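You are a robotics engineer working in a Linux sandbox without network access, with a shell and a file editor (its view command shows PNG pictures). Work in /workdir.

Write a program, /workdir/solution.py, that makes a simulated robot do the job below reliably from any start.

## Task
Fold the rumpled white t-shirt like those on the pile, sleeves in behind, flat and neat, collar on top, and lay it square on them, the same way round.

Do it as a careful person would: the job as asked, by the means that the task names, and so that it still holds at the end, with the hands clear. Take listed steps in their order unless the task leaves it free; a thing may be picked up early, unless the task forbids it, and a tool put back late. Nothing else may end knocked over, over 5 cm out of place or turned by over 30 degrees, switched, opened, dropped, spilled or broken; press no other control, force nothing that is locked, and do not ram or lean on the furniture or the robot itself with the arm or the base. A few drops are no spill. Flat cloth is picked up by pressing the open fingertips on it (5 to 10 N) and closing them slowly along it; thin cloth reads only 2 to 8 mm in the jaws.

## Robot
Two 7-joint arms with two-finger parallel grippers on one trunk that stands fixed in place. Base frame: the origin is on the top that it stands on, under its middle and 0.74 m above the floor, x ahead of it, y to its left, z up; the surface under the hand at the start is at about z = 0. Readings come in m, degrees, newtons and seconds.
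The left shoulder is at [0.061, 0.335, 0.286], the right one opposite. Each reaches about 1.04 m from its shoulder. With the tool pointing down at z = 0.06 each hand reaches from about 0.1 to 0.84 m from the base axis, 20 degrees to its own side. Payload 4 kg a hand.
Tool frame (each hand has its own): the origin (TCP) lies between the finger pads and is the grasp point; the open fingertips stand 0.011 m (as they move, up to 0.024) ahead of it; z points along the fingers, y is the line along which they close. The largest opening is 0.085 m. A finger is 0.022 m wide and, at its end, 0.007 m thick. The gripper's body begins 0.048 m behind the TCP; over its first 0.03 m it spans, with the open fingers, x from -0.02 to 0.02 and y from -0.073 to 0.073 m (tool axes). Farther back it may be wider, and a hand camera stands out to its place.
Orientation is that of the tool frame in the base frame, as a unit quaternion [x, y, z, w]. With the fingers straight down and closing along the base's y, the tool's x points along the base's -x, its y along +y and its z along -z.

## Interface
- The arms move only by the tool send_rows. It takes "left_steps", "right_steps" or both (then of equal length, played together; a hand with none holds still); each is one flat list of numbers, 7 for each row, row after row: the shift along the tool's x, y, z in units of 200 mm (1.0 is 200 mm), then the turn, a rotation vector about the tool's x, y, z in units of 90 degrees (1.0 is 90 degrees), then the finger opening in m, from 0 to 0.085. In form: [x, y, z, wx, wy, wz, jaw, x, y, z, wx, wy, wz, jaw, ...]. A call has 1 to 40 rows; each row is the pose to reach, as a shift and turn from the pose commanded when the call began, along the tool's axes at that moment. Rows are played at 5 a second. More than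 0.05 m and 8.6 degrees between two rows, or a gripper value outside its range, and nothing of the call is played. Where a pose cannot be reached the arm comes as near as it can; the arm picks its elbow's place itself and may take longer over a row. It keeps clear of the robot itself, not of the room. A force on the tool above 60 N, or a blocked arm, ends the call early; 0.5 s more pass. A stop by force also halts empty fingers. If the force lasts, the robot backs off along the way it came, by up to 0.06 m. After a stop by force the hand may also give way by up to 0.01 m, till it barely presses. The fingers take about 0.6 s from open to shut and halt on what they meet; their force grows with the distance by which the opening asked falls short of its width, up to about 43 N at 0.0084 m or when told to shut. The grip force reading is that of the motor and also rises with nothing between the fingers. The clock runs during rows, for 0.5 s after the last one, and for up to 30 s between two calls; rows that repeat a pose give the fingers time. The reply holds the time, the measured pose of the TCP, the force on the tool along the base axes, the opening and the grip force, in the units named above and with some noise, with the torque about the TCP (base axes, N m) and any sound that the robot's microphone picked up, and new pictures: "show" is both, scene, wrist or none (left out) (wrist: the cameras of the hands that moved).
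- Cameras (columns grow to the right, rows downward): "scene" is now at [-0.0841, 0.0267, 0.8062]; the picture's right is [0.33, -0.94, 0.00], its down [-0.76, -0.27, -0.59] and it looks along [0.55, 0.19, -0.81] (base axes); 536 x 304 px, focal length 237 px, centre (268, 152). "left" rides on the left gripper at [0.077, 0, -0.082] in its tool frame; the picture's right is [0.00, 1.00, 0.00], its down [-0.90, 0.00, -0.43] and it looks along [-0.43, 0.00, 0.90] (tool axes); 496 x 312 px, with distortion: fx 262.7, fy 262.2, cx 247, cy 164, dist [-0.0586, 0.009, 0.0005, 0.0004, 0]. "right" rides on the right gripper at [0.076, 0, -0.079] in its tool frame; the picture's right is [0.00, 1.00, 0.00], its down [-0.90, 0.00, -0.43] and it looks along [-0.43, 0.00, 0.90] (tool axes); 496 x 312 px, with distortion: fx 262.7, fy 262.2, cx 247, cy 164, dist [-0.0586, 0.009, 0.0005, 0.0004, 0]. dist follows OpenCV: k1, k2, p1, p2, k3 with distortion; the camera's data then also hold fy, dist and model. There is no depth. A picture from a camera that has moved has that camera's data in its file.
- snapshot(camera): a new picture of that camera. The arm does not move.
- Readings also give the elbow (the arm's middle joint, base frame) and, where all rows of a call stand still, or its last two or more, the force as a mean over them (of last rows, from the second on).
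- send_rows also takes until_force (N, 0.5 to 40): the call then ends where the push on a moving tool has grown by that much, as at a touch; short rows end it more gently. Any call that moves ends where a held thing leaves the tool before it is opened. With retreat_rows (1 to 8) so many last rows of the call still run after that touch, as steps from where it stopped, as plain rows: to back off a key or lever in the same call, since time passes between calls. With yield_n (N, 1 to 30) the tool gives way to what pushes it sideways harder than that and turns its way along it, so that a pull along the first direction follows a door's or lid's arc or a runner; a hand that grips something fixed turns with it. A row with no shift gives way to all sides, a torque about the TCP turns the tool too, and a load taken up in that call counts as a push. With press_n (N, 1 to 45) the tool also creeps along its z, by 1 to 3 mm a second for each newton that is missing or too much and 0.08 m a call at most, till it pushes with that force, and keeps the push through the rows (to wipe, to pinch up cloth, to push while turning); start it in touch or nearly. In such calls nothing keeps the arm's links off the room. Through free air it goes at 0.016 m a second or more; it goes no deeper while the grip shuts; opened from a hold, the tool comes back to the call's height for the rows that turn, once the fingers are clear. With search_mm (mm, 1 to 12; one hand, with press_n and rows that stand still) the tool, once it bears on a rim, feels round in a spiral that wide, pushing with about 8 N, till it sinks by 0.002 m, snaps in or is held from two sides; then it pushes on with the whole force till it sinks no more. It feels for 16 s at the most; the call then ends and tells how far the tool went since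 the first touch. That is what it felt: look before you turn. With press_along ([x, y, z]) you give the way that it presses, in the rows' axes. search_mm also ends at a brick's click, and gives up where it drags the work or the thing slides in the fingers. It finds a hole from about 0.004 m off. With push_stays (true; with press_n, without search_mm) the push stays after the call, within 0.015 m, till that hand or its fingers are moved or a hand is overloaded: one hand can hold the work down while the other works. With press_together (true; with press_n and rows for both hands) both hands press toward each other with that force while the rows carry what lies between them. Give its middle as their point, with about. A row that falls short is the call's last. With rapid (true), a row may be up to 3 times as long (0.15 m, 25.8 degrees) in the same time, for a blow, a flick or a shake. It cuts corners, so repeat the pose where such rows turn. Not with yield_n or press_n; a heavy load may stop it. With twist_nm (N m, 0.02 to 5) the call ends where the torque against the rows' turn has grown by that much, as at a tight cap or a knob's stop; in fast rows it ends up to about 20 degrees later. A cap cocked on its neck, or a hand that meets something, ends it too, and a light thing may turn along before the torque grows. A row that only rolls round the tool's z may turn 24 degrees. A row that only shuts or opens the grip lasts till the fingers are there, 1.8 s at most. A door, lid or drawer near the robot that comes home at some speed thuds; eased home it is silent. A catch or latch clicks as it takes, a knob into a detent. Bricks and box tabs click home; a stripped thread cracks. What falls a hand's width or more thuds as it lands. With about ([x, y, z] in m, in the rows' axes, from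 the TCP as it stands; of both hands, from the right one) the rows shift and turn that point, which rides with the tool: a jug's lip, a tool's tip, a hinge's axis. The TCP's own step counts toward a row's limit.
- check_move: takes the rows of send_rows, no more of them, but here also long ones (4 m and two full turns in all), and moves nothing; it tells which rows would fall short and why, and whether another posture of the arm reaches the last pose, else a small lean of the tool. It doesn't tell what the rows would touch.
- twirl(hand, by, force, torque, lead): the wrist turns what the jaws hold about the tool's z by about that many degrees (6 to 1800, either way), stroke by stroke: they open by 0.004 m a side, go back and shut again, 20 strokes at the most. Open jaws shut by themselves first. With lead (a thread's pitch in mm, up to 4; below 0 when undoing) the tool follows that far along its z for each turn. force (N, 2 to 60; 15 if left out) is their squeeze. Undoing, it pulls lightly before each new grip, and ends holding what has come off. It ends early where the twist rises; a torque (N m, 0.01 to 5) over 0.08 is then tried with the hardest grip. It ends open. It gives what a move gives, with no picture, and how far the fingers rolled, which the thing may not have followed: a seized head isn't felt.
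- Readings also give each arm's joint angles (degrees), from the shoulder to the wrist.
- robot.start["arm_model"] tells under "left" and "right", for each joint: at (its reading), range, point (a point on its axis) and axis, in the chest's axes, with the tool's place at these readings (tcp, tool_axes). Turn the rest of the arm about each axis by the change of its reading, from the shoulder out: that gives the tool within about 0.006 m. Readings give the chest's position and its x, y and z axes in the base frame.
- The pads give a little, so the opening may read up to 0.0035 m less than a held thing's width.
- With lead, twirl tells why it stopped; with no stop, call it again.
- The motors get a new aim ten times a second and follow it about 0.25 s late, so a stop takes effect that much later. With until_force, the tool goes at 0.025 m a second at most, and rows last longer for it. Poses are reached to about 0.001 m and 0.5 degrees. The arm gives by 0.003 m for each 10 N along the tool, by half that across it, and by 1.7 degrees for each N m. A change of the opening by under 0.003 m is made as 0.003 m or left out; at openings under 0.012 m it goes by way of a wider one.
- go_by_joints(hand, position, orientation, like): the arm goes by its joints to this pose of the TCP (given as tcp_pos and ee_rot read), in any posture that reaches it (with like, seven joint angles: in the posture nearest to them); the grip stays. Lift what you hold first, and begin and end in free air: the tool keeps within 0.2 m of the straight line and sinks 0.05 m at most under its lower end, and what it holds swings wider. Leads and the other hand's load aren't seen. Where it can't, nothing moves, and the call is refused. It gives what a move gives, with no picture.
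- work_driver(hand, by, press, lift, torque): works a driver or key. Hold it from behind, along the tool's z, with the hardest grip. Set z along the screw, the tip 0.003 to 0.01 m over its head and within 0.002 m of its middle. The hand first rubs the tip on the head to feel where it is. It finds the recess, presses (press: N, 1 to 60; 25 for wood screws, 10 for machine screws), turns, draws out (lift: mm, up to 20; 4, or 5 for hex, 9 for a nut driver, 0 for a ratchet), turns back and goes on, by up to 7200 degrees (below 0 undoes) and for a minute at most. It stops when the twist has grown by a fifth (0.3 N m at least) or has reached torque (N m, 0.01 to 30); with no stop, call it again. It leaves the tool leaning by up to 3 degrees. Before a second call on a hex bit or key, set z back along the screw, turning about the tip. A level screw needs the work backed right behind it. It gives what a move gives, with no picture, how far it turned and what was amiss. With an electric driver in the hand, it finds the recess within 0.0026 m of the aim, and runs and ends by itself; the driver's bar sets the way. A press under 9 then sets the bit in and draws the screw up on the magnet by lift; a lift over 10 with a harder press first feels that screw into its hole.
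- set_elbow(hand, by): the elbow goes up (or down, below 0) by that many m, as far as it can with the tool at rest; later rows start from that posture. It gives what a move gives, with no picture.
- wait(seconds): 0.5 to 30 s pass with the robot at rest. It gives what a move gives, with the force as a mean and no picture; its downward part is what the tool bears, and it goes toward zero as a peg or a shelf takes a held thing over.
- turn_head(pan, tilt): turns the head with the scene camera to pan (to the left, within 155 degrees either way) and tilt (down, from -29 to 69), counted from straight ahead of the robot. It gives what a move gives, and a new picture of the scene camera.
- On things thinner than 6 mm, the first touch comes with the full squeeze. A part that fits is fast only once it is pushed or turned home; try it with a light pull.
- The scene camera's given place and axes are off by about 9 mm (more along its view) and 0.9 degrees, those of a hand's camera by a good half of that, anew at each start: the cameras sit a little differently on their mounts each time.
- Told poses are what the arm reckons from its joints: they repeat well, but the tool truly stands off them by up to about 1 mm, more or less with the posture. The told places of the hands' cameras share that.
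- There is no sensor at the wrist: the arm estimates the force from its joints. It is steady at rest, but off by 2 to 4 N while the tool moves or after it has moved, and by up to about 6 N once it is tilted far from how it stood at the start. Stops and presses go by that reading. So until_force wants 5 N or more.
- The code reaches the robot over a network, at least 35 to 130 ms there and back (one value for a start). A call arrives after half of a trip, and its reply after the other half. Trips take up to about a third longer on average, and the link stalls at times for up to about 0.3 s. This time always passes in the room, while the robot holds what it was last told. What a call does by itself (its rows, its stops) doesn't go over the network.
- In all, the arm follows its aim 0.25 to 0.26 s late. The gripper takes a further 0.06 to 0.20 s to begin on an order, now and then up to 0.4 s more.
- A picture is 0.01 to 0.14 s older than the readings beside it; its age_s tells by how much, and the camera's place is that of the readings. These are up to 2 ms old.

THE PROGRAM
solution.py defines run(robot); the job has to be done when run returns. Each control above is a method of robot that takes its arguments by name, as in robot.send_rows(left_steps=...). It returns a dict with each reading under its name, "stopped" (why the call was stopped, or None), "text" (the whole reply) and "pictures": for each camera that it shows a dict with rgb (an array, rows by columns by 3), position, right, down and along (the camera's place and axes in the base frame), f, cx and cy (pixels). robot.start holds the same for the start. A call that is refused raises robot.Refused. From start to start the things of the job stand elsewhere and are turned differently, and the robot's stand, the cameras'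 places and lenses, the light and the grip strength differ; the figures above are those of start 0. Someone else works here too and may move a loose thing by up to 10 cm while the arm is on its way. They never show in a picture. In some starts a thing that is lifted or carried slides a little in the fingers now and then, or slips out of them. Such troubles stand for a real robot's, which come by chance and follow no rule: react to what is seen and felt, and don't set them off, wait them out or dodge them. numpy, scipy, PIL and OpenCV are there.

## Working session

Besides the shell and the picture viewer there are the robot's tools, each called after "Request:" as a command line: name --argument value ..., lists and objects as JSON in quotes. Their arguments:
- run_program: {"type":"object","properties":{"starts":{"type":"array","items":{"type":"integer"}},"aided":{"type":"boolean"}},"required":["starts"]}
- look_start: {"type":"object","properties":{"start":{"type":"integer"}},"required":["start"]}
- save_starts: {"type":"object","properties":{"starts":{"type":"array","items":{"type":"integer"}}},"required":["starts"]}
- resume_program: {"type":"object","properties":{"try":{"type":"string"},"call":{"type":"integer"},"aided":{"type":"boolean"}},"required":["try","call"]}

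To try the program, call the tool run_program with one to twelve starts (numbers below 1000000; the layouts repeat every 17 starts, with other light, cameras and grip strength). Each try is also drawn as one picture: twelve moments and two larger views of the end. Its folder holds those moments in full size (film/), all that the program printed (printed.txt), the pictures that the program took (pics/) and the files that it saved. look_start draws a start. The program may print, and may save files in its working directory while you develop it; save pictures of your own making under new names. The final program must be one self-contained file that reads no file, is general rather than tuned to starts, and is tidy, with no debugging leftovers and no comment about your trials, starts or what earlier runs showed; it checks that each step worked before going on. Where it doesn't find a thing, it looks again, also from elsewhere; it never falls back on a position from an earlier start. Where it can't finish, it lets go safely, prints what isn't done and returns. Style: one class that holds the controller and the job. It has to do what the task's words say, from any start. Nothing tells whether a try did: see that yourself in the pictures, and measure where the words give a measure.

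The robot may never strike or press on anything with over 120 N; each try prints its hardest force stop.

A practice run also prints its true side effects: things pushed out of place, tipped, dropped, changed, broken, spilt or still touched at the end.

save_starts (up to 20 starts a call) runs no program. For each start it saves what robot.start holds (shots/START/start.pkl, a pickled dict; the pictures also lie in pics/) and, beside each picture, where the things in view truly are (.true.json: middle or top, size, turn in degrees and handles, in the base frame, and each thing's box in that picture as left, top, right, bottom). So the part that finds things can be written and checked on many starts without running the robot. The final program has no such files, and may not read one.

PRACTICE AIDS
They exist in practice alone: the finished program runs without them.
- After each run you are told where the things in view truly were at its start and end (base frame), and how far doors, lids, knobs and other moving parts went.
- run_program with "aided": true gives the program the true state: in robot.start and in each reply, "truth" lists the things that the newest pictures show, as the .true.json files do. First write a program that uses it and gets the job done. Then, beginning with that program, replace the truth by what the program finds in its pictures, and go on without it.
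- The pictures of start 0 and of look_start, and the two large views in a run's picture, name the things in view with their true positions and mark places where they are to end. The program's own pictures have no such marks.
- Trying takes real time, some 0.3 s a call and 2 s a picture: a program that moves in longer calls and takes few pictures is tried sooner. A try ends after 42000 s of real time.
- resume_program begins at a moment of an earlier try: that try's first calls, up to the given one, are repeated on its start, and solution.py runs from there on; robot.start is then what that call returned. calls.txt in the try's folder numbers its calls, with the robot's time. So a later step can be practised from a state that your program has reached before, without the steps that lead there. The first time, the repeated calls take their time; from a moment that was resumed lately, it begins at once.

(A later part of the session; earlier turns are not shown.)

```bash
cd /workdir; sed -n 1,420p job.py
```

```text
"""Spreads out a rumpled t-shirt, folds it and lays it on the pile of folded ones.

Places on the table are complex numbers x + iy in the base frame, directions are
complex numbers of length 1. A hand's pose is [x, y, z, yaw, lean x, lean y, jaw]:
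the tool points down with its x at azimuth yaw, then its fingers tip along lean.
On the shirt, the real part runs from the hem to the collar, the imaginary part across.
"""
from contextlib import contextmanager
from itertools import product
from types import SimpleNamespace

import cv2
import numpy as np
from scipy import ndimage, optimize
from scipy.sparse.csgraph import dijkstra
from scipy.spatial.transform import Rotation

HANDS = ("left", "right")
OTHER = {"left": "right", "right": "left"}
BASE = {"left": 0.06 + 0.33j, "right": 0.06 - 0.33j}
SHOULDER_Z, UPPER_ARM, FOREARM, HAND = 0.286, 0.421, 0.314, 0.31
# Balls that stand for an arm: place between shoulder (0), elbow, wrist and TCP (3), shift along the tool's x, radius.
BALLS = np.array([[0.25, 0, 0.06], [0.5, 0, 0.052], [0.75, 0, 0.05], [1, 0, 0.06], [1.25, 0, 0.055], [1.5, 0, 0.048],
                  [1.75, 0, 0.045], [2, 0, 0.055], [2.25, 0, 0.045], [2.47, 0.02, 0.052], [2.68, 0.075, 0.033],
                  [2.8, 0, 0.048], [3, 0, 0.022]], "f4")
RADII = BALLS[:, 2]
STAND = np.array([[0.015, 0, 0.09, 0.045], [-0.05, 0, 0.14, 0.07], [-0.12, 0, 0.14, 0.06], [-0.1, 0, 0.8, 0.1]]
                 + [[-0.15, 0, z, 0.05] for z in np.arange(0.24, 0.75, 0.08)]
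                 + [[b.real, b.imag, z, r] for b in BASE.values()
                    for z, r in ((0.04, 0.05), (0.12, 0.05), (0.2, 0.055), (0.286, 0.075))], "f4")
EASY_RANGE = np.radians([[-150, -15, -130, 38, -150, -103, -150], [150, 100, 130, 133, 150, 103, 150]])
RANGE_SCALE = np.radians([8, 12, 12, 4.5, 8, 4.5, 8])
LOW_LEANS = np.radians([0, 10, -10, 21, -21, 32, -32])      # about the closing line, near the table
WIDE_LEANS = np.radians([0, 14, -14, 30, -30, 45, -45])
HIGH_LEANS = np.radians([0, 16, 32, 46, 60, -14, -28])      # away from the arm's base, in the air
PUSH_LEANS = np.radians([[0, 6, -6, 12, -12, 20, 28], [24, 26, 28, 30, 33, 36, 40]])    # toward the pile: bare, loaded
FINGER = 0.024          # how far the shut fingertips stand ahead of the TCP
BITE = 0.032            # how far from the cloth's edge the inner finger lands
SIDE_BITE = PACKET_BITE = 0.028
SWEEP = 0.03            # how far the opened fingers brush on over an edge that they have laid down
HOVER = 0.125
EASY_SPOT = 0.42 + 0j   # where both hands reach well
FEASIBLE = 12.0         # highest cost of a movement that is still tried

HALF_PATTERN = np.array([0.157j, 0.255 + 0.157j, 0.24 + 0.185j, 0.305 + 0.245j,
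                         0.387 + 0.128j, 0.425 + 0.058j, 0.41 + 0.025j])
PATTERN = np.concatenate([HALF_PATTERN, HALF_PATTERN[::-1].conj()])
HALF_WIDTH, LENGTH, MIDDLE = 0.157, 0.425, 0.22
# Corners to hold the shirt by: where one lies, the way into the cloth there and how far the shirt then hangs down.
HOLDS = {"shoulders": (0.389 + 0.125j, -1, 0.389 - BITE), "hem": (0.135j, 1, LENGTH - BITE)}
RIM = np.array([1 + 1j, 1j, -1 + 1j, -1, -1 - 1j, -1j, 1 - 1j, 1]) / 2
CELL = 0.0025
WHITE = -0.42 - 0.07j   # the tint of white cloth against that of the table


def unit(v):
    return v / np.maximum(np.abs(v), 1e-9)


def dot(a, b):
    return (a * np.conj(b)).real


def vector(at, z):
    return np.stack(np.broadcast_arrays(np.real(at), np.imag(at), z), -1)


def place(v):
    return v[..., 0] + 1j * v[..., 1]


def pose(at, z, yaw, lean=0j, jaw=0.0):
    return np.stack(np.broadcast_arrays(np.real(at), np.imag(at), z, yaw, np.real(lean), np.imag(lean), jaw), -1)


def changed(p, shift=0j, z=None, jaw=None):
    return pose(place(p) + shift, p[2] if z is None else z, p[3], place(p[4:]), p[6] if jaw is None else jaw)


def tool_axes(p):
    """The tool's x and z axes at a pose."""
    lean, flat = place(p[..., 4:]), np.exp(1j * p[..., 3])
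    angle, way = np.abs(lean), unit(lean)
    along = dot(flat, way)
    return (vector(flat + along * way * (np.cos(angle) - 1), along * np.sin(angle)),
            vector(way * np.sin(angle), -np.cos(angle)))


def rotation(p):
    x, z = tool_axes(p)
    return Rotation.from_matrix(np.stack([x, np.cross(z, x), z], -1))


def between(keys, parts):
    """Cuts each stretch between key poses into equal parts."""
    steps = keys[..., :-1, None, :] + np.arange(parts)[:, None] / parts * np.diff(keys, axis=-2)[..., None, :]
    return np.concatenate([steps.reshape(*keys.shape[:-2], -1, keys.shape[-1]), keys[..., -1:, :]], -2)


def combinations(*choices):
    """Every combination of the choices, as one flat array for each."""
    return [part.ravel() for part in np.meshgrid(*choices)]


def over(value, limit, scale):
    """A cost that grows with the square of what goes beyond a limit."""
    return (np.maximum(value - limit, 0) / scale) ** 2


def box_distance(at, box):
    local = (at - box.centre) / box.way
    a, b = np.abs(local.real) - box.length / 2, np.abs(local.imag) - box.width / 2
    return np.hypot(np.maximum(a, 0), np.maximum(b, 0)) + np.minimum(np.maximum(a, b), 0)


def rim_of(box):
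    """Corners and middles of the sides of a box, in its own frame."""
    return RIM.real * box.length + 1j * RIM.imag * box.width


def grid(centre, half, cell=CELL):
    steps = np.arange(-half, half, cell)
    return centre + steps[:, None] + 1j * steps


def sample(image, cells, at, order=1):
    """The values of a top view at any places."""
    index = (np.asarray(at) - cells[0, 0]) / (cells[1, 0] - cells[0, 0]).real
    values = ndimage.map_coordinates(image.astype("f4", copy=False), [index.real.ravel(), index.imag.ravel()],
                                     order=order, mode="nearest")
    return values.reshape(index.shape)


def grown(mask, cells):
    disc = cv2.getStructuringElement(cv2.MORPH_ELLIPSE, (2 * abs(cells) + 1,) * 2)
    return (cv2.dilate if cells > 0 else cv2.erode)(mask.astype("u1"), disc) > 0


def border(mask):
    """Row and column of each cell round a blob, in their order."""
    contours = cv2.findContours(mask.astype("u1"), cv2.RETR_EXTERNAL, cv2.CHAIN_APPROX_NONE)[0]
    return tuple(max(contours, key=len)[:, 0, ::-1].T)


class Mishap(Exception):
    """A step did not work; the shirt has to be looked at again."""


class Misshapen(Exception):
    """The shirt has lost its shape and has to be spread out anew."""


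class Stuck(Exception):
    """The job cannot go on."""


class ShirtFolder:
    def __init__(self, robot):
        self.robot, self.now = robot, robot.start
        self.jaw, self.trail = {hand: 0.085 for hand in HANDS}, {}
        self.edges, self.pile, self.view, self.last_seen = [], None, None, None
        self.home, self.loaded, self.camera_shifts = None, False, {}
        self.random, self.doubt = np.random.default_rng(0), 0.0
        self.senses = {hand: np.sign(self.chain(hand, np.zeros(7))[1].sum(-1)) for hand in HANDS}
        self.pattern_cells = grid(MIDDLE, 0.6)
        inside = np.zeros(self.pattern_cells.shape, "u1")
        corners = (PATTERN - self.pattern_cells[0, 0]) / CELL
        cv2.fillPoly(inside, [np.round(16 * np.c_[corners.imag, corners.real]).astype("i4")], 1, shift=4)
        self.pattern_field = (CELL * (ndimage.distance_transform_edt(1 - inside)
                                      - ndimage.distance_transform_edt(inside) + inside)).astype("f4")
        self.creases = self.list_creases()
        self.folding_places = self.landings = None

    # ---------------------------------------------------------------- the arms

    def joints(self, hand):
        return np.radians(self.now[hand + "_joint angles"])

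    def pose_of(self, hand, yaw_near=0.0):
        at = np.array(self.now[hand + "_tcp_pos"])
        axes = Rotation.from_quat(self.now[hand + "_ee_rot"]).as_matrix()
        lean = unit(place(axes[:, 2])) * np.arccos(np.clip(-axes[2, 2], -1, 1))
        flat = place(Rotation.from_rotvec([-lean.imag, lean.real, 0]).apply(axes[:, 0]))
        return pose(place(at), at[2], yaw_near + np.angle(flat * np.exp(-1j * yaw_near)), lean, self.jaw[hand])

    def chain(self, hand, q):
        """Points of the joints and the TCP, axes of the joints and the tool's axes at joint angles q."""
        model = self.robot.start["arm_model"][hand]
        known = np.array(model["point"] + [model["tcp"]]) + self.robot.start["chest position"]
        turn, points, axes = np.eye(3), [np.broadcast_to(known[0], (*q.shape[:-1], 3))], []
        for axis, link, angle in zip(np.array(model["axis"]), np.diff(known, axis=0),
                                     np.moveaxis(q - np.radians(model["at"]), -1, 0)[..., None, None]):
            cross = np.cross(np.eye(3), axis)
            turn = turn @ (np.eye(3) + np.sin(angle) * cross + (1 - np.cos(angle)) * (cross @ cross))
            axes.append(turn @ axis)
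            points.append(points[-1] + turn @ link)
        return np.stack(points, -2), np.stack(axes, -2), turn @ np.transpose(model["tool_axes"])

    def posture(self, hand, p):
        """The joint angles for poses, with the elbow straight up."""
        x, z = tool_axes(p)
        wrist = p[..., :3] - HAND * z
        out, height = place(wrist) - BASE[hand], wrist[..., 2] - SHOULDER_Z
        span = np.clip(np.hypot(np.abs(out), height), 0.12, UPPER_ARM + FOREARM - 1e-4)
        shoulder = np.arctan2(np.abs(out), height) - np.arccos(
            (UPPER_ARM ** 2 + span ** 2 - FOREARM ** 2) / (2 * UPPER_ARM * span))
        elbow = np.arccos((span ** 2 - UPPER_ARM ** 2 - FOREARM ** 2) / (2 * UPPER_ARM * FOREARM))

        def on_forearm(v):
            level = place(v) / unit(out)
            upright = (v[..., 2] + 1j * level.real) * np.exp(-1j * (shoulder + elbow))
            return upright.imag + 1j * level.imag, upright.real

        (x_across, x_along), (z_across, z_along) = on_forearm(x), on_forearm(z)
        roll = np.angle(z_across ** 2) / 2
        bend = np.arctan2(dot(z_across, np.exp(1j * roll)), z_along)
        x_across, rough = x_across * np.exp(-1j * roll), np.angle(out) - p[..., 3]
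        spin = x_along * np.sin(bend) - x_across.real * np.cos(bend) - 1j * x_across.imag
        spin = rough + np.angle(spin * np.exp(-1j * rough))
        return np.stack([np.angle(out), shoulder, 0 * roll, elbow, roll, bend, spin], -1) * self.senses[hand]

    def follow(self, hand, q, poses):
        """The joint angles that an arm goes through along poses: it moves its joints as little as it can."""
        x, z = tool_axes(poses)
        goals, passed = np.stack([x, np.cross(z, x), z], -1), []
        for i in range(poses.shape[-2]):
            points, axes, tool = self.chain(hand, q)
            effect = np.concatenate([np.cross(axes, points[..., 7:, :] - points[..., :7, :]), axes], -1)
            miss = np.concatenate([poses[..., i, :3] - points[..., 7, :],
                                   np.cross(tool, goals[..., i, :, :], axis=-2).sum(-1) / 2], -1)
            step = effect @ np.linalg.solve(effect.swapaxes(-1, -2) @ effect + 1e-4 * np.eye(6), miss[..., None])
            q = q + np.clip(step[..., 0], -0.6, 0.6)
            passed.append(q)
        return np.stack(passed, -2)

    def strain(self, hand, q, p=None):
        """The cost of postures of one arm that are to reach poses p, and the balls that stand for the arm."""
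        points, _, tool = self.chain(hand, q)
        shares = np.array([np.interp(BALLS[:, 0], range(4), one) for one in np.eye(4)]).T
        body = (shares @ points[..., 1::2, :] + BALLS[:, 1:2] * tool[..., None, :, 0]).astype("f4")
        gap = (self.distances(body[..., 5:, :], STAND[:, :3]) - RADII[5:, None] - STAND[:, 3]).min((-1, -2))
        cost = over(0.03, gap, 0.012) + over(0.05, points[..., 7, 0], 0.05) + over(q, EASY_RANGE[1], RANGE_SCALE).sum(-1)
        cost += over(EASY_RANGE[0], q, RANGE_SCALE * [1, 1, 1, 2.2, 1, 1, 1]).sum(-1) + over(0.4, q[..., 3], 0.07)
        camera, floor = body[..., -3, :], 0.0
        if self.pile:
            floor = np.maximum(self.pile.top - np.maximum(box_distance(place(camera), self.pile) - 0.02, 0), 0)
        cost += over(floor + 0.036, camera[..., 2], 0.007) + over(0.1, np.abs(place(points[..., 7, :])), 0.015)
        if p is not None:
            cost += over(np.linalg.norm(points[..., 7, :] - p[..., :3], axis=-1), 0.025, 0.005)
        return cost + over(0.065, self.wall_gap(body), 0.0115), body

    def wall_gap(self, body):
        """How far the balls of an arm are from the walls, and from shelves that may hang there above the head."""
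        gaps = [np.ones(body.shape[:-1])]
        for normal, distance, is_wall in self.edges:
            if is_wall:
                away = distance - dot(place(body), normal)
                gaps += [away, np.hypot(np.maximum(away - 0.2, 0), np.maximum(0.77 - body[..., 2], 0)) + 0.025]
        return (np.min(gaps, axis=0) - RADII).min(-1)

    @staticmethod
    def distances(a, b):
        squares = (a * a).sum(-1)[..., None] + (b * b).sum(-1)[..., None, :] - 2 * a @ b.swapaxes(-1, -2)
        return np.sqrt(np.maximum(squares, 0))

    def clash(self, one, other):
        """The cost of each posture of one arm together with each posture of the other."""
        flat = [body.reshape(*body.shape[:-3], -1, 3) for body in (one, other)]
        gaps = self.distances(*flat) - np.tile(RADII, other.shape[-3])
        gaps = gaps.reshape(*gaps.shape[:-2], one.shape[-3], len(RADII), -1) - RADII[:, None]
        gaps = gaps.min(-2)
        return over(0.04, gaps.reshape(*gaps.shape[:-1], -1, len(RADII)).min(-1), 0.013)

    # ------------------------------------------------------------------ moving

    def rows_through(self, ways, step, turn=7.5):
        """Cuts the ways through key poses into rows, as many for each hand."""
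        keys = np.array([[self.pose_of(hand, way[0][3]), *way] for hand, way in ways.items()])
        rows = []
        for a, b in zip(keys.swapaxes(0, 1)[:-1], keys.swapaxes(0, 1)[1:]):
            change = b - a
            angle = np.degrees(np.linalg.norm(change[:, 3:6], axis=1) + 0.3 * np.abs(change[:, 3]) * np.minimum(
                np.linalg.norm(change[:, 4:6], axis=1), 0.5))
            count = int(np.ceil(max(1, np.linalg.norm(change[:, :3], axis=1).max() / step, angle.max() / turn)))
            rows += [a + change * (i + 1) / count for i in range(count)]
        return dict(zip(ways, np.array(rows).swapaxes(0, 1)))

    def steps_for(self, rows):
        steps = {}
        for hand, poses in rows.items():
            start = self.pose_of(hand)
            back = rotation(start).inv()
            turns = np.r_[[np.zeros(3)], (back * rotation(poses)).as_rotvec()]
            for before, turn in zip(turns, turns[1:]):
                if np.linalg.norm(turn - before) > np.pi:
                    turn *= 1 - 2 * np.pi / np.linalg.norm(turn)
            steps[hand + "_steps"] = np.c_[back.apply(poses[:, :3] - start[:3]) / 0.2, turns[1:] / (np.pi / 2),
                                           poses[:, 6]].round(5).ravel().tolist()
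        return steps

    def in_reach(self, ways):
        """Asks the robot whether the hands can go through their key poses."""
        steps = self.steps_for(self.rows_through(ways, 0.08, 20))
        try:
            return "fall short" not in self.robot.check_move(**steps)["text"]
        except self.robot.Refused:
            return True

    def rows_at_once(self, hand, poses):
        """How many rows an arm may play in one call: few near a wall, where the drift of its elbow has to be watched."""
        q = self.joints(hand)
        body = self.strain(hand, np.r_[[q], self.follow(hand, q, poses)])[1]
        gaps, moved = self.wall_gap(body), np.cumsum(np.linalg.norm(np.diff(body, axis=0), axis=-1).max(1))
        near = gaps[1:] - np.clip(0.08 * (moved - 0.1), 0, 0.04) < min(0.02, gaps[0] - 0.002)
        turned = (rotation(self.pose_of(hand)).inv() * rotation(poses)).magnitude() > 2.9
        return min(40, int(np.argmax(np.append(near | turned, True))))

    def move(self, ways, show=None, step=0.044):
        """Takes the hands through their key poses together."""
        rows = self.rows_through(ways, step)
        while True:
            count = min(self.rows_at_once(hand, poses) for hand, poses in rows.items())
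            if not count:
                raise Mishap("an arm would come too near a wall")
            last = all(count == len(poses) for poses in rows.values())
            part = {hand: poses[:count] for hand, poses in rows.items()}
            try:
                self.now = self.robot.send_rows(**self.steps_for(part), **({"show": show} if show and last else {}))
            except self.robot.Refused as refusal:
                raise Mishap(f"a move was refused: {refusal}")
            astray = max(np.linalg.norm(self.pose_of(hand)[:3] - poses[-1, :3]) for hand, poses in part.items())
            if self.now["stopped"] or astray > 0.012:
                for hand in part:
                    width = self.now[hand + "_grip_width"]
                    self.jaw[hand] = width if width > 0.02 else 0.0
                raise Mishap(f"a move ended early: {self.now['stopped'] or 'out of reach'}")
            self.jaw.update({hand: poses[-1, 6] for hand, poses in part.items()})
            if last:
                return
            rows = {hand: poses[count:] for hand, poses in rows.items()}

    def rests(self, hand, step):
        """Postures with the hand up in the air, all round an arm's base."""
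        out = np.exp(1j * np.radians(np.arange(-105, 106, step)))[:, None]
        poses = pose(BASE[hand] + out * np.array([0.29, 0.36, 0.5]), np.array([0.18, 0.3, 0.3]), np.angle(out))
        return self.posture(hand, poses.reshape(-1, 7))

    def route(self, goals):
        """The moves, of one arm at a time and straight in its joints, that lead clear to the goal postures."""
        stops, costs, bodies, share = {}, {}, {}, np.linspace(0, 1, 11)[:, None]
        for hand in HANDS:
            q = stops[hand] = np.array([self.joints(hand), goals.get(hand, self.joints(hand)), *self.rests(hand, 30)])
            change = q[None, :, None] - q[:, None, None]
            cost, bodies[hand] = self.strain(hand, q[:, None, None] + share * change)
            tcp = bodies[hand][..., -1, :]
            ends = tcp[:, :, [0, -1]]
            cost += over(np.linalg.norm(tcp - np.c_[1 - share, share] @ ends, axis=-1), 0.15, 0.02)
            cost += over(np.maximum(ends[..., 2].min(-1, keepdims=True) - 0.035, HOVER - 0.02), tcp[..., 2], 0.006)
            if self.loaded:
                cost += over(self.pile.top + 0.11, tcp[..., 2], 0.01) * (box_distance(place(tcp), self.pile) < 0.08)
            costs[hand] = cost + 0.05 + np.abs(change).max(-1) / 8 + self.doubt * self.random.random(cost.shape) ** 4
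        n = len(q)
        graph, each = np.zeros((n, n, n, n)), np.arange(n)
        for hand, edges in zip(HANDS, (graph, graph.transpose(1, 0, 3, 2))):
            clash = self.clash(bodies[hand], bodies[OTHER[hand]][each, each, 0])
            weights = (costs[hand][..., None] + clash).sum(2)
            weights[clash.max(2) > np.maximum(clash[:, :, [0, -1]].max(2) + 1, 7)] = 0
            weights[np.abs(stops[hand] - stops[hand][:, None]).max(-1) < 0.03] = 1e-3
            edges[:, each, :, each] = weights.transpose(2, 0, 1)
        after = dijkstra(graph.reshape(n * n, -1).T, indices=n + 1, return_predecessors=True)[1]
        node, moves = 0, []
        while node != n + 1:
            if after[node] < 0:
                raise Mishap("the arms have no clear way there")
            moves += [(hand, stops[hand][b]) for hand, a, b in zip(HANDS, divmod(node, n), divmod(after[node], n))
                      if np.abs(stops[hand][b] - stops[hand][a]).max() >= 0.03]
            node = after[node]
        return moves

    def travel(self, goals):
        """Takes empty hands through the air to postures."""
        low = {hand: [changed(self.pose_of(hand), z=HOVER)] for hand in HANDS if self.pose_of(hand)[2] < HOVER - 0.02}
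        if low:
            self.move(low)
        for hand, q in self.route(goals):
            points, _, tool = self.chain(hand, q)
            try:
                self.now = self.robot.go_by_joints(hand=hand, position=points[7].tolist(), like=np.degrees(q).tolist(),
                                                   orientation=Rotation.from_matrix(tool).as_quat().tolist())
            except self.robot.Refused as refusal:
                raise Mishap(f"the {hand} hand cannot get there: {refusal}")
            if self.now["stopped"]:
                raise Mishap(f"the {hand} hand was held up: {self.now['stopped']}")

    def parking(self, hand, other_postures, target):
        """A posture that keeps an arm out of the other's way and off a place, and its cost."""
        q = np.array([self.joints(hand), *self.rests(hand, 10)])
        cost, body = self.strain(hand, q)
        cost += self.clash(body, self.strain(OTHER[hand], other_postures)[1]).max(1) * 3
        cost += over(0.34, np.abs(place(body[:, 7:]) - target).min(1), 0.1) + over(0.2, body[:, -1, 2], 0.05)
        cost += np.abs(q - q[0])[:, :4].max(1) + over(0, body[:, -1, 0], 0.1)
        cost += self.doubt * self.random.random(len(cost))
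        return q[cost.argmin()], cost.min()

    # ---------------------------------------------------------------- planning

    def room(self, at, with_pile=True):
        """How far a place on the table is from its edges and from what stands on it."""
        gaps = [distance - dot(at, normal) for normal, distance, _ in self.edges]
        gaps += [np.abs(at - base) - 0.05 for base in BASE.values()]
        gaps += [np.abs(at) - 0.045, np.abs(at - np.clip(np.real(at), -0.16, 0)) - 0.03]
        if self.pile and with_pile:
            gaps.append(box_distance(at, self.pile))
        return np.min(gaps, axis=0)

    def easiest_poses(self, at, z, across, hands, leans):
        """Which way round and how leaning the tools stand best at the key poses; also the cost of that."""
        costs, bodies, poses, n = [], [], [], len(leans)
        for i, hand in enumerate(hands):
            here, height = at[:, i, :, None, None], z[:, i, :, None, None]
```

```bash
cd /workdir; sed -n 420,800p job.py
```

```text
            here, height = at[:, i, :, None, None], z[:, i, :, None, None]
            out = unit(here - BASE[hand])
            yaw = np.unwrap(np.angle(across[:, i]))[..., None, None] + np.array([[np.pi / 2], [-np.pi / 2]])
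            twist = yaw - np.angle(out)
            yaw = yaw - 2 * np.pi * np.round((twist.max(1) + twist.min(1))[:, None] / (4 * np.pi))
            lean = np.where(height < 0.19, 1j * across[:, i, :, None, None] * leans, out * HIGH_LEANS)
            options = pose(here, height, yaw, lean).reshape(*at.shape[::2], 2 * n, 7)
            cost, body = self.strain(hand, self.posture(hand, options), options)
            costs.append(cost + self.awkwardness(options) + 0.02 * np.repeat(yaw - np.angle(out), n, 2)[..., 0] ** 2)
            bodies.append(body)
            poses.append(options.reshape(*at.shape[::2], 2, n, 7))
        count, keys = costs[0].shape[:2]
        if len(hands) == 1:
            total = costs[0].reshape(count, keys, 2, n)
        else:
            total = costs[0][..., None] + costs[1][..., None, :] + self.clash(*bodies)
            total = total.reshape(count, keys, 2, n, 2, n).swapaxes(3, 4).reshape(count, keys, 4, n * n)
        least = total.min(-1)
        summed = 0.7 * least.max(1) + 0.3 * least.mean(1)
        each, key, flips = np.arange(count)[:, None], np.arange(keys), summed.argmin(1)[:, None]
        leans = total[each, key, flips].argmin(-1)
        choices = [(flips, leans)] if len(hands) == 1 else [(flips // 2, leans // n), (flips % 2, leans % n)]
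        return summed.min(1), np.stack([p[each, key, flip, lean] for p, (flip, lean) in zip(poses, choices)], 1)

    @staticmethod
    def awkwardness(p):
        """The cost of a lean, which matters most close to the table."""
        return (np.abs(place(p[..., 4:])) / np.interp(p[..., 2], [0.05, 0.06, 0.1, 0.12], [0.33, 0.55, 0.55, 1.2])) ** 2

    def rehearse(self, poses, hands, parts):
        """The cost of going through key poses from the best of three elbow places, and the postures to start from."""
        costs, bodies, starts = [], [], []
        for hand, keys in zip(hands, poses.swapaxes(0, 1)):
            way = np.concatenate([keys[:, [0, 0]], between(keys, parts)], 1)[:, None]
            swivels = np.array([[0], [0.6], [-0.6]]) * [-0.6, 0, 1, 0, -0.3, 0, 0] * self.senses[hand]
            q = self.follow(hand, self.posture(hand, keys[:, :1]) + swivels, way)[:, :, 2:]
            cost, body = self.strain(hand, q, way[:, :, 2:])
            cost += over(0.0, q[..., 1] * self.senses[hand][1], 0.25)
            if len(hands) == 1:
                cost += over(0.28, np.abs(place(way[:, :, 2:]) - BASE[OTHER[hand]]), 0.07)
            costs.append((cost + self.awkwardness(keys).max(1)[:, None, None] + [[0], [0.2], [0.2]]).swapaxes(1, 2))
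            bodies.append(body.swapaxes(1, 2))
            starts.append(q[:, :, 0])
        total = costs[0]
        if len(hands) == 2:
            total = (costs[0][..., None] + costs[1][..., None, :] + self.clash(*bodies)).reshape(*total.shape[:2], 9)
        summed = 0.7 * total.max(1) + 0.3 * total.mean(1)
        choices = np.unravel_index(summed.argmin(1), (3,) * len(hands))
        return summed.min(1), np.stack([q[np.arange(len(q)), i] for q, i in zip(starts, choices)], 1)

    def plan(self, at, z, across, sweep=SWEEP, leans=LOW_LEANS, hover=HOVER):
        """Cost, hands, tool poses and first postures for ways of one or two pinches.

        at, z and across (the line along which the fingers close) are indexed by candidate, pinch and key pose.
        The poses begin with one above the way's beginning; they end with the sweep and one above that.
        """
        at, z, across = (np.pad(part, ((0, 0), (0, 0), (1, 2)), "edge") for part in np.broadcast_arrays(at, z, across))
        at[..., -2:] += sweep * unit(at[..., -3] - at[..., -4])[..., None]
        z[..., [0, -2, -1]] = np.maximum(z[..., [0, -2, -1]] + [0, 0.01, 0], [hover, 0, hover])
        count, pinches = at.shape[:2]
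        plan = SimpleNamespace(cost=np.full(count, 1e3), hands=np.zeros((count, pinches), object), inward=across[..., 0],
                               poses=np.zeros((*at.shape, 7)), postures=np.zeros((count, pinches, 7)))
        for hands in (HANDS[:pinches], HANDS[::-1][:pinches]):
            reach = np.abs(at - np.array([[BASE[hand]] for hand in hands])).max((1, 2))
            some = np.flatnonzero(reach < 0.95)
            if len(some):
                cost, poses = self.easiest_poses(at[some], z[some], across[some], hands, leans)
                hopeful = cost < np.minimum(plan.cost[some], 3 * FEASIBLE)
                some, poses = some[hopeful], poses[hopeful]
            if len(some):
                cost, postures = self.rehearse(poses, hands, 4)
                better = cost < plan.cost[some]
                for name, found in (("cost", cost), ("poses", poses), ("postures", postures)):
                    vars(plan)[name][some[better]] = found[better]
                plan.hands[some[better]] = hands
        return plan

    def choose(self, plan, extra=0.0):
        """The best of a plan's candidates, after a finer rehearsal of the likeliest; after mishaps the choice varies."""
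        extra = extra + self.random.normal(0, self.doubt, len(plan.cost))
        likely = np.argsort(plan.cost + extra + 1e2 * (plan.cost > FEASIBLE))[:8]
        for i in likely[plan.cost[likely] < 1e3]:
            (plan.cost[i],), (plan.postures[i],) = self.rehearse(plan.poses[[i]], plan.hands[i], 12)
        total = plan.cost + extra + 1e2 * (plan.cost > FEASIBLE)
        best = likely[total[likely].argmin()]
        return SimpleNamespace(index=best, total=total[best], **{name: part[best] for name, part in vars(plan).items()})

    def crowding(self, origin, way, points, margin=0.03):
        """The cost of cloth with these points lying at each of the given places."""
        cells = grid(0.3, 1.2, 0.005)
        room = sample(self.room(cells), cells, origin[:, None] + way[:, None] * points, order=0)
        return over(margin, room, 0.02).max(1) + 0.1 * over(margin, room, 0.02).sum(1)

    def placements(self, points, handled, count, margin=0.03):
        """Roomy places and turns for cloth whose handled points are to be in reach."""
        spots = grid(0.3, 0.6, 0.015).ravel()
        spots = spots[(self.room(spots) > 0.06) & (spots.real > 0)]
        found = []
        for way in np.exp(1j * np.radians(np.arange(0, 360, 7.5))):
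            origin = spots - way * points.mean()
            reach = np.abs((origin[:, None] + way * handled)[..., None] - np.array(list(BASE.values())))
            awkward = over(reach, 0.58, 0.06) + over(0.3, reach, 0.07)
            found.append((origin, np.full(len(origin), way), awkward.min(-1).max(-1) + 0.3 * awkward.mean((-1, -2))))
        origin, way, awkward = (np.array(part) for part in zip(*found))
        crowding = self.crowding(origin.ravel(), way.ravel(), points, margin).reshape(origin.shape)
        picks = []
        for turn, cost in enumerate(crowding + awkward):
            for _ in range(count):
                best = cost.argmin()
                if cost[best] < (crowding + awkward).min() + 20:
                    picks.append((turn, best))
                cost = cost + 2.0 * np.exp(-(np.abs(origin[turn] - origin[turn, best]) / 0.04) ** 2)
                cost[best] = np.inf
        picks = tuple(np.array(picks).T)
        return origin[picks], way[picks], crowding[picks]

    # ------------------------------------------------------------------ seeing

    def hiders(self, camera):
        """Balls that stand for the parts of the robot that a camera may see."""
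        balls = [STAND[STAND[:, 2] < 0.6] + [0, 0, 0, 0.008]]
        for hand in HANDS:
            p = self.pose_of(hand)
            x, z = tool_axes(p)
            joints = [vector(BASE[hand], SHOULDER_Z), np.array(self.now[hand + "_elbow"]), p[:3] - HAND * z]
            links = [np.linspace(a, b, 10) for a, b in zip(joints, joints[1:])]
            if hand == camera:
                y, width = np.cross(z, x), self.now[hand + "_grip_width"]
                balls += [[[*(p[:3] + side * y * (width / 2 + out) + ahead * z), radius]] for side in (1, -1)
                          for ahead, out, radius in ((0.012, 0.004, 0.017), (-0.005, 0.007, 0.019),
                                                     (-0.022, 0.012, 0.022), (-0.04, 0.018, 0.026))]
            else:
                links += [np.linspace(joints[2], p[:3] - 0.03 * z, 8), [p[:3] + 0.06 * x - 0.1 * z]]
            balls += [np.c_[link, np.full(len(link), 0.068)] for link in links]
        return np.concatenate(balls)

    def picture(self, camera):
        """The newest picture of a camera, with the camera's place corrected."""
        picture, (right, down) = self.now["pictures"][camera], self.camera_shifts.get(camera, (0, 0))
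        return {**picture, "position": np.dot([1, right, down], [picture[name] for name in ("position", "right", "down")])}

    @staticmethod
    def flattened(picture, cells, z):
        """A picture as it maps onto a level plane, and where it reaches."""
        rays = vector(cells, z) - picture["position"]
        depth = np.maximum(rays @ picture["along"], 1e-3)
        x, y = rays @ picture["right"] / depth, rays @ picture["down"] / depth
        k1, k2, p1, p2, k3 = picture.get("dist", np.zeros(5))
        r2 = np.minimum(x * x + y * y, 2.5)
        gain = 1 + r2 * (k1 + r2 * (k2 + r2 * k3))
        u = picture["cx"] + picture["f"] * (x * gain + 2 * p1 * x * y + p2 * (r2 + 2 * x * x))
        v = picture["cy"] + picture.get("fy", picture["f"]) * (y * gain + p1 * (r2 + 2 * y * y) + 2 * p2 * x * y)
        rows, columns = picture["rgb"].shape[:2]
        inside = (u > 1) & (u < columns - 2) & (v > 1) & (v < rows - 2)
        rgb = cv2.remap(np.asarray(picture["rgb"]), u.astype("f4"), v.astype("f4"), cv2.INTER_LINEAR)
        return rgb.astype("f4"), inside

    def top_view(self, camera, cells, z=0.004, with_pile=True, bare=True):
        """The newest picture of a camera as seen from above, sorted into table (sampled where bare), cloth and print."""
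        picture = self.picture(camera)
        rgb, seen = self.flattened(picture, cells, z)
        eye, balls = np.asarray(picture["position"]), self.hiders(camera)
        rays = vector(cells[1::3, 1::3], z) - eye
        along = (rays / np.linalg.norm(rays, axis=-1, keepdims=True)) @ (balls[:, :3] - eye).T
        hidden = ((along > 0) & (((balls[:, :3] - eye) ** 2).sum(1) - along ** 2 < balls[:, 3] ** 2)).any(-1)
        seen &= cv2.resize(hidden.astype("f4"), cells.shape) < 0.3
        if camera != "scene" and eye[2] > 0.35:
            self.refine_edges(picture, cells, seen)
        free = self.room(cells, with_pile) > 0.01 if self.edges else np.abs(cells) < 0.35
        off_pile = np.ones(cells.shape)
        if self.pile and with_pile:
            off_pile = box_distance(cells + (place(eye) - cells) * self.pile.top / eye[2], self.pile)
        on_pile, seen = seen & (off_pile < -0.012), seen & (off_pile > 0.008)
        logs = np.log(cv2.GaussianBlur(rgb, (0, 0), 0.7) + 4)
        tint = logs[..., 0] - logs[..., 2] + 1.5j * (logs[..., 1] - (logs[..., 0] + logs[..., 2]) / 2)
        table = seen & free & bare if (seen & free & bare).any() else np.ones_like(seen)
        table = table & (np.abs(tint.real - np.percentile(tint.real[table], 80)) < 0.1)
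        tint = tint - np.median(tint.real[table]) - 1j * np.median(tint.imag[table])
        tint[(rgb[..., 0] > 250) & (rgb[..., 2] < 242) & (np.abs(tint.real + 0.175) < 0.175) & (tint.imag > -0.05)] = 0
        tint[rgb.min(-1) > 245] = WHITE
        seen &= (logs.max(-1) > np.median(logs.max(-1)[table]) - 1.3) | ~free
        off_line = np.abs(tint - np.clip(tint.real / WHITE.real, -0.2, 1.25) * WHITE)
        return SimpleNamespace(cells=cells, rgb=rgb, tint=tint, free=free, visible=seen, seen=seen & free,
                               cloth=np.abs(tint) > 0.21, ink=off_line > 0.17, vacated=on_pile & (np.abs(tint) < 0.12),
                               slant=np.where(seen, np.abs(cells - place(eye)) / eye[2], 9))

    @staticmethod
    def merged(views):
        """One top view that has each cell from the picture that sees it best."""
        best = np.argmin([view.slant for view in views], axis=0)
        rows, columns = np.indices(best.shape)
        return SimpleNamespace(**{name: np.array([vars(view)[name] for view in views])[best, rows, columns]
                                  for name in vars(views[0])})

    @staticmethod
    def blobs(view, least=0.004):
        """The masks of the pieces of cloth in a top view, largest first."""
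        cell = abs(view.cells[1, 0] - view.cells[0, 0])
        mask = grown(grown(grown(view.cloth & view.seen, -1), 3), -2)
        labels, count = ndimage.label(ndimage.binary_fill_holes(mask))
        masks = [labels == i + 1 for i in range(count)]
        masks = [m for m in masks if m.sum() * cell ** 2 > least and grown(m, -round(0.022 / cell)).any()]
        return sorted(masks, key=lambda m: -m.sum())

    def pan_round(self, pans):
        views = []
        for pan in pans:
            self.now = self.robot.turn_head(pan=pan, tilt=58)
            views.append(self.top_view("scene", grid(0.2, 1.15, 0.005), 0.0))
        return views

    @staticmethod
    def warmth(rgb, bare):
        """About 1 on the table, less on the floor and near 0 on walls and cloth, whatever the light's colour."""
        colours = rgb[bare]
        red, _, blue = np.median(colours[colours[:, 0] >= np.median(colours[:, 0])], axis=0)
        return cv2.GaussianBlur(np.maximum(2.7 * rgb[..., 0] / red - 1.7 * rgb[..., 2] / blue, 0), (0, 0), 1)

    def find_table(self):
        """Finds the four edges of the table, and which of them run along a wall."""
        view = self.merged(self.pan_round((-120, -60, 120, 60, 0)))
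        warmth = np.where(grown(view.visible, -2), self.warmth(view.rgb, view.seen & ~view.cloth), np.nan)
        outward, sideways = np.arange(0.03, 1.3, 0.005), np.arange(-1, 1, 0.02)

        def steps(way):
            profile = sample(warmth, view.cells, way * (outward[:, None] + 1j * sideways))
            inner, outer = profile[:-6], profile[6:]
            step = np.clip(np.log((inner + 0.2) / (outer + 0.2)), -0.1, 0.35) - 0.08
            return ndimage.gaussian_filter1d(np.nan_to_num(step * np.clip(4 * inner - 1.8, 0, 1)), 2, axis=0)

        ways = max((np.exp(1j * np.radians(angle + np.arange(0, 360, 90))) for angle in range(90)),
                   key=lambda four: sum(steps(way).sum(1).max() for way in four))
        maps, distances = [steps(way) for way in ways], np.ones(4)
        for i in np.tile(np.argsort([-one.sum(1).max() for one in maps]), 2):
            score = maps[i][:, (sideways > -distances[i - 1]) & (sideways < distances[(i + 1) % 4])].sum(1)
            distances[i] = outward[3 + np.argmax(score / (1 + outward[3:-3]))] if score.max() > 1.2 else 1.2
        gaps = distances[:, None, None] - dot(view.cells, ways[:, None, None])
        for i in range(4):
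            beyond = view.visible & (gaps[i] < -0.02) & (gaps[i] > -0.15) & (np.delete(gaps, i, 0).min(0) > 0)
            self.edges.append((ways[i], distances[i], not beyond.any() or (view.tint.real[beyond] < -0.15).mean() > 0.45))

    def check_walls(self):
        """Looks with a hand camera at the foot of each wall that the arms will work near."""
        for normal, distance, is_wall in list(self.edges):
            spots = normal * (distance - 0.17 + 1j * np.arange(-1, 1, 0.05))
            reach = np.abs(spots[:, None] - list(BASE.values())).min(1)
            spots = spots[(spots.real > 0.25) & (np.abs(reach - 0.52) < 0.1) & (self.room(spots) > 0.1)]
            if is_wall and len(spots):
                spot = spots[np.abs(spots).argmin()]
                self.top_view(self.watch(spot, 0.5), grid(spot, 0.5))

    def refine_edges(self, picture, cells, seen):
        """Moves the table's edges to where a hand camera, which is the more exact, shows them."""
        rgb, bare = self.flattened(picture, cells, 0.0)[0], seen & (self.room(cells) > 0.03)
        if bare.sum() < 2000:
            return
        tint = rgb[..., 0] / (rgb[..., 2] + 1)
        warmth = self.warmth(rgb, bare & (tint >= np.median(tint[bare])))
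        seen = np.pad(seen[1:-1, 1:-1], 1)
        offsets, below = np.arange(-0.05, 0.05, 0.002), place(np.asarray(picture["position"]))
        for i, (normal, distance, is_wall) in enumerate(self.edges):
            lines = normal * (distance + offsets + 1j * (dot(below, 1j * normal) + np.arange(-0.4, 0.4, 0.01))[:, None])
            usable = ((sample(seen, cells, lines, 0) > 0).all(1) & (self.room(lines[:, 0]) > 0.03)
                      & (np.abs(lines[:, 0] - below) < 0.4))
            profile = sample(warmth, cells, lines[usable])
            drop = profile[:, :-6] - profile[:, 6:]
            found = offsets[3 + drop.argmax(1)][drop.max(1) > 0.22 * profile.max(1)]
            if len(found) >= max(20, usable.sum() / 2) and np.ptp(np.percentile(found, [25, 75])) < 0.01:
                self.edges[i] = normal, distance + np.median(found), is_wall

    def likely_places(self):
        """Where cloth may lie: what the head camera shows, then all over the table."""
        view = self.merged(self.pan_round((-45, 45, 0)))
        yield from (view.cells[mask].mean() for mask in self.blobs(view, 0.006))
        spots = grid(0.25, 0.9, 0.3).ravel()
        yield from (spot for spot in sorted(spots, key=lambda s: abs(s - 0.35))
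                    if self.room(spot, False) > 0 and min(abs(spot - base) for base in BASE.values()) < 0.8)

    @staticmethod
    def eye_pose(camera, height, heading, tilt=0.0):
        """The pose that puts a hand's camera over a place, looking down or tilted along the heading."""
        lean = tilt + np.radians(19)
        return pose(camera + heading * (0.082 * np.sin(lean) - 0.077 * np.cos(lean)),
                    height - 0.082 * np.cos(lean) - 0.077 * np.sin(lean), np.angle(heading), heading * lean, 0.085)

    def viewpoint(self, hand, eye, target):
        """The cost of taking a hand to a pose with the other one out of sight, and the postures for it."""
        q = self.follow(hand, self.posture(hand, eye), np.array([eye, eye]))[-1]
        park, cost = self.parking(OTHER[hand], q[None], target)
        return cost + self.strain(hand, q, eye)[0], {hand: q, OTHER[hand]: park}

    def shoot_from(self, hand, goals):
        self.travel(goals)
        self.move({hand: [changed(self.pose_of(hand), jaw=0.085)]}, "wrist")

    def watch(self, target, height, hands=HANDS):
        """Brings a hand's camera over a place and takes a picture; returns that hand."""
        options = []
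        for hand, farther in product(hands, (0, 0.06, 0.12)):
            out, distance = unit(target - BASE[hand]), abs(target - BASE[hand])
            reach = np.clip(distance, 0.39, 0.66) + farther
            eye = self.eye_pose(BASE[hand] + out * reach, height, out, np.arctan2(distance - reach, height))
            cost, goals = self.viewpoint(hand, eye, target)
            cost += 8 * farther + abs(place(eye) - place(self.pose_of(hand))) + over(abs(distance - 0.48), 0.18, 0.1)
            options.append((cost + self.random.normal(0, self.doubt), hand, goals))
        _, hand, goals = min(options, key=lambda option: option[0])
        self.shoot_from(hand, goals)
        return hand

    def calibrate(self, hand, target):
        """Finds how far a hand's camera is off, from two pictures taken at one spot near a target, half a turn apart."""
        spots = target + grid(0, 0.36, 0.09).ravel()
        out = unit(spots - BASE[hand])
        off = (target - spots) / out
        eyes = self.eye_pose(spots[:, None], 0.46, out[:, None] * np.array([1j, -1j]))
        cost = self.strain(hand, self.posture(hand, eyes), eyes)[0].sum(1) + (off.real / 0.2) ** 2 + (off.imag / 0.1) ** 2
        best = np.argmin(cost + over(0.38, np.abs(spots - BASE[hand]), 0.05))
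        cells, details = grid(spots[best], 0.4), []
        for eye in eyes[best]:
            self.shoot_from(hand, self.viewpoint(hand, eye, spots[best])[1])
            view = self.top_view(hand, cells, with_pile=False)
            shade = np.log(view.rgb[..., 2] + 4)
            detail = np.clip(cv2.GaussianBlur(shade, (0, 0), 1) - cv2.GaussianBlur(shade, (0, 0), 4), -0.1, 0.1)
            details.append((detail, grown(view.visible, -8) & (self.room(cells, False) > -0.02)))
        (first, seen), (last, also_seen) = details
        shared = (grown(seen, -14) & also_seen)[14:-14, 14:-14].astype("f4")
        scores = cv2.matchTemplate(first, last[14:-14, 14:-14], cv2.TM_CCORR_NORMED, mask=shared)
        shift = complex(*np.subtract(np.unravel_index(scores.argmax(), scores.shape), 14)) * CELL / 2
        if scores.max() > 0.5 and abs(shift) < 0.017:
            self.camera_shifts[hand] = [dot(shift, place(np.asarray(self.picture(hand)[axis]))) for axis in ("right", "down")]

    def calibrate_cameras(self):
        for hand in HANDS:
            if hand not in self.camera_shifts:
                with self.recovering():
                    self.calibrate(hand, self.last_seen)

    @staticmethod
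    def box_round(view, mask, way=None):
        """The rectangle round a blob; its length runs the nearest to a given way."""
        points = view.cells[border(mask)]
        _, size, angle = cv2.minAreaRect(np.c_[points.real, points.imag].astype("f4"))
        along = np.exp(1j * np.radians(angle + (90 if size[1] > size[0] else 0)))
        along *= 1j ** np.round(np.angle((way or along) / along) / (np.pi / 2))
        slants = np.angle(((np.roll(points, 24) - points) / along) ** 4) / 4
        along *= np.exp(1j * np.append(slants[np.abs(slants) < 0.17], 0).mean())
        local = view.cells[mask] / along
        ends = [np.percentile(part, [0.5, 99.5]) for part in (local.real, local.imag)]
        length, width = (np.ptp(end) + 2 * CELL for end in ends)
        return SimpleNamespace(centre=along * complex(ends[0].mean(), ends[1].mean()), way=along,
                               length=length, width=width, fill=mask.sum() * CELL ** 2 / (size[0] * size[1]))

    def find_pile(self):
        """Finds the pile's outline, height and collar side; its way points to the collar."""
        for spot in self.likely_places():
            with self.recovering():
                hand = self.watch(spot, 0.5)
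                view = self.top_view(hand, grid(spot, 0.5), 0.03)
                boxes = [self.box_round(view, mask) for mask in self.blobs(view, 0.012)]
                for box in sorted(boxes, key=lambda b: -b.fill):
                    if box.fill > 0.8 and self.measure_pile(box.centre):
                        return
        raise Stuck("the pile of folded shirts was not found")

    def measure_pile(self, centre):
        """Measures what may be the pile, from above and from aside; returns whether it is."""
        hand = self.watch(centre, 0.42)
        box, above = self.pile_in_view(hand, centre, 0.04), self.picture(hand)
        if box:
            aside = centre + 1j * unit(centre - BASE[hand]) * np.array([0.13, -0.13])
            self.watch(aside[np.abs(aside - 0.4).argmin()], 0.42, [hand])
            cells = grid(box.centre, 0.15)
            top = self.height_from(above, self.picture(hand), cells, box_distance(cells, box) < -0.025)
            box = top and self.pile_in_view(self.watch(box.centre, 0.42, [hand]), box.centre, top)
            self.pile = box or self.pile
        return bool(box)

    def box_in_view(self, hand, centre, z, way=None):
        """The rectangle round the cloth near a place, pile and all; None if there is none."""
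        view = self.top_view(hand, grid(centre, 0.35), z, with_pile=False)
        mask = min(self.blobs(view, 0.012), key=lambda m: abs(view.cells[m].mean() - centre), default=None)
```

```bash
cd /workdir; grep -n "    def " job.py | sed -n '45,200p' | awk '{printf "%s %s | ", $1, $3}' | sed 's/(self[^|]*//g'; wc -l job.py
```

```text
715: watch| 729: calibrate| 751: calibrate_cameras| 758: box_round(view, | 772: find_pile| 784: measure_pile| 797: box_in_view| 806: pile_in_view| 816: pile_has_moved| 832: height_from| 841: outlined| 849: look| 875: pattern_distance| 879: mirrored(at, | 882: creased_distance| 887: list_creases| 897: fitted(view, | 899: misses(p, | 909: recognise| 929: flat_fit| 940: edge_near(view, | 947: pairs_to_hold| 970: grips_on_outline| 992: holds| 995: still_there| 1007: pinching(p, | 1013: approach| 1030: pinch| 1034: go(*stages): | 1048: handle| 1061: recovering| 1069: let_go| 1090: laying(held, | 1102: draw_out| 1124: far_ends(view, | 1131: spreading_places| 1142: open_up| 1154: folding_cost| 1166: shirt_points| 1170: places_to_lay| 1187: plan_laying| 1204: flaws| 1211: bare(part): | 1227: spread_out| 1269: side_fold(edges, | 1280: half_fold(edges, | 1289: plan_fold| 1296: sticking_out(view, | 1307: refit| 1309: distance(at, | 1323: fold_sides| 1351: finishing_cost| 1357: fold_in_half| 1390: plan_sliding| 1403: slide_pile| 1422: return_pile| 1432: places_for_pile| 1449: blocking| 1455: packet| 1464: plan_carrying| 1473: carry| 1476: put_aside| 1486: stack| 1510: overhang| 1519: square_up| 1535: take_off| 1547: survey| 1560: run| 1580 job.py
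```

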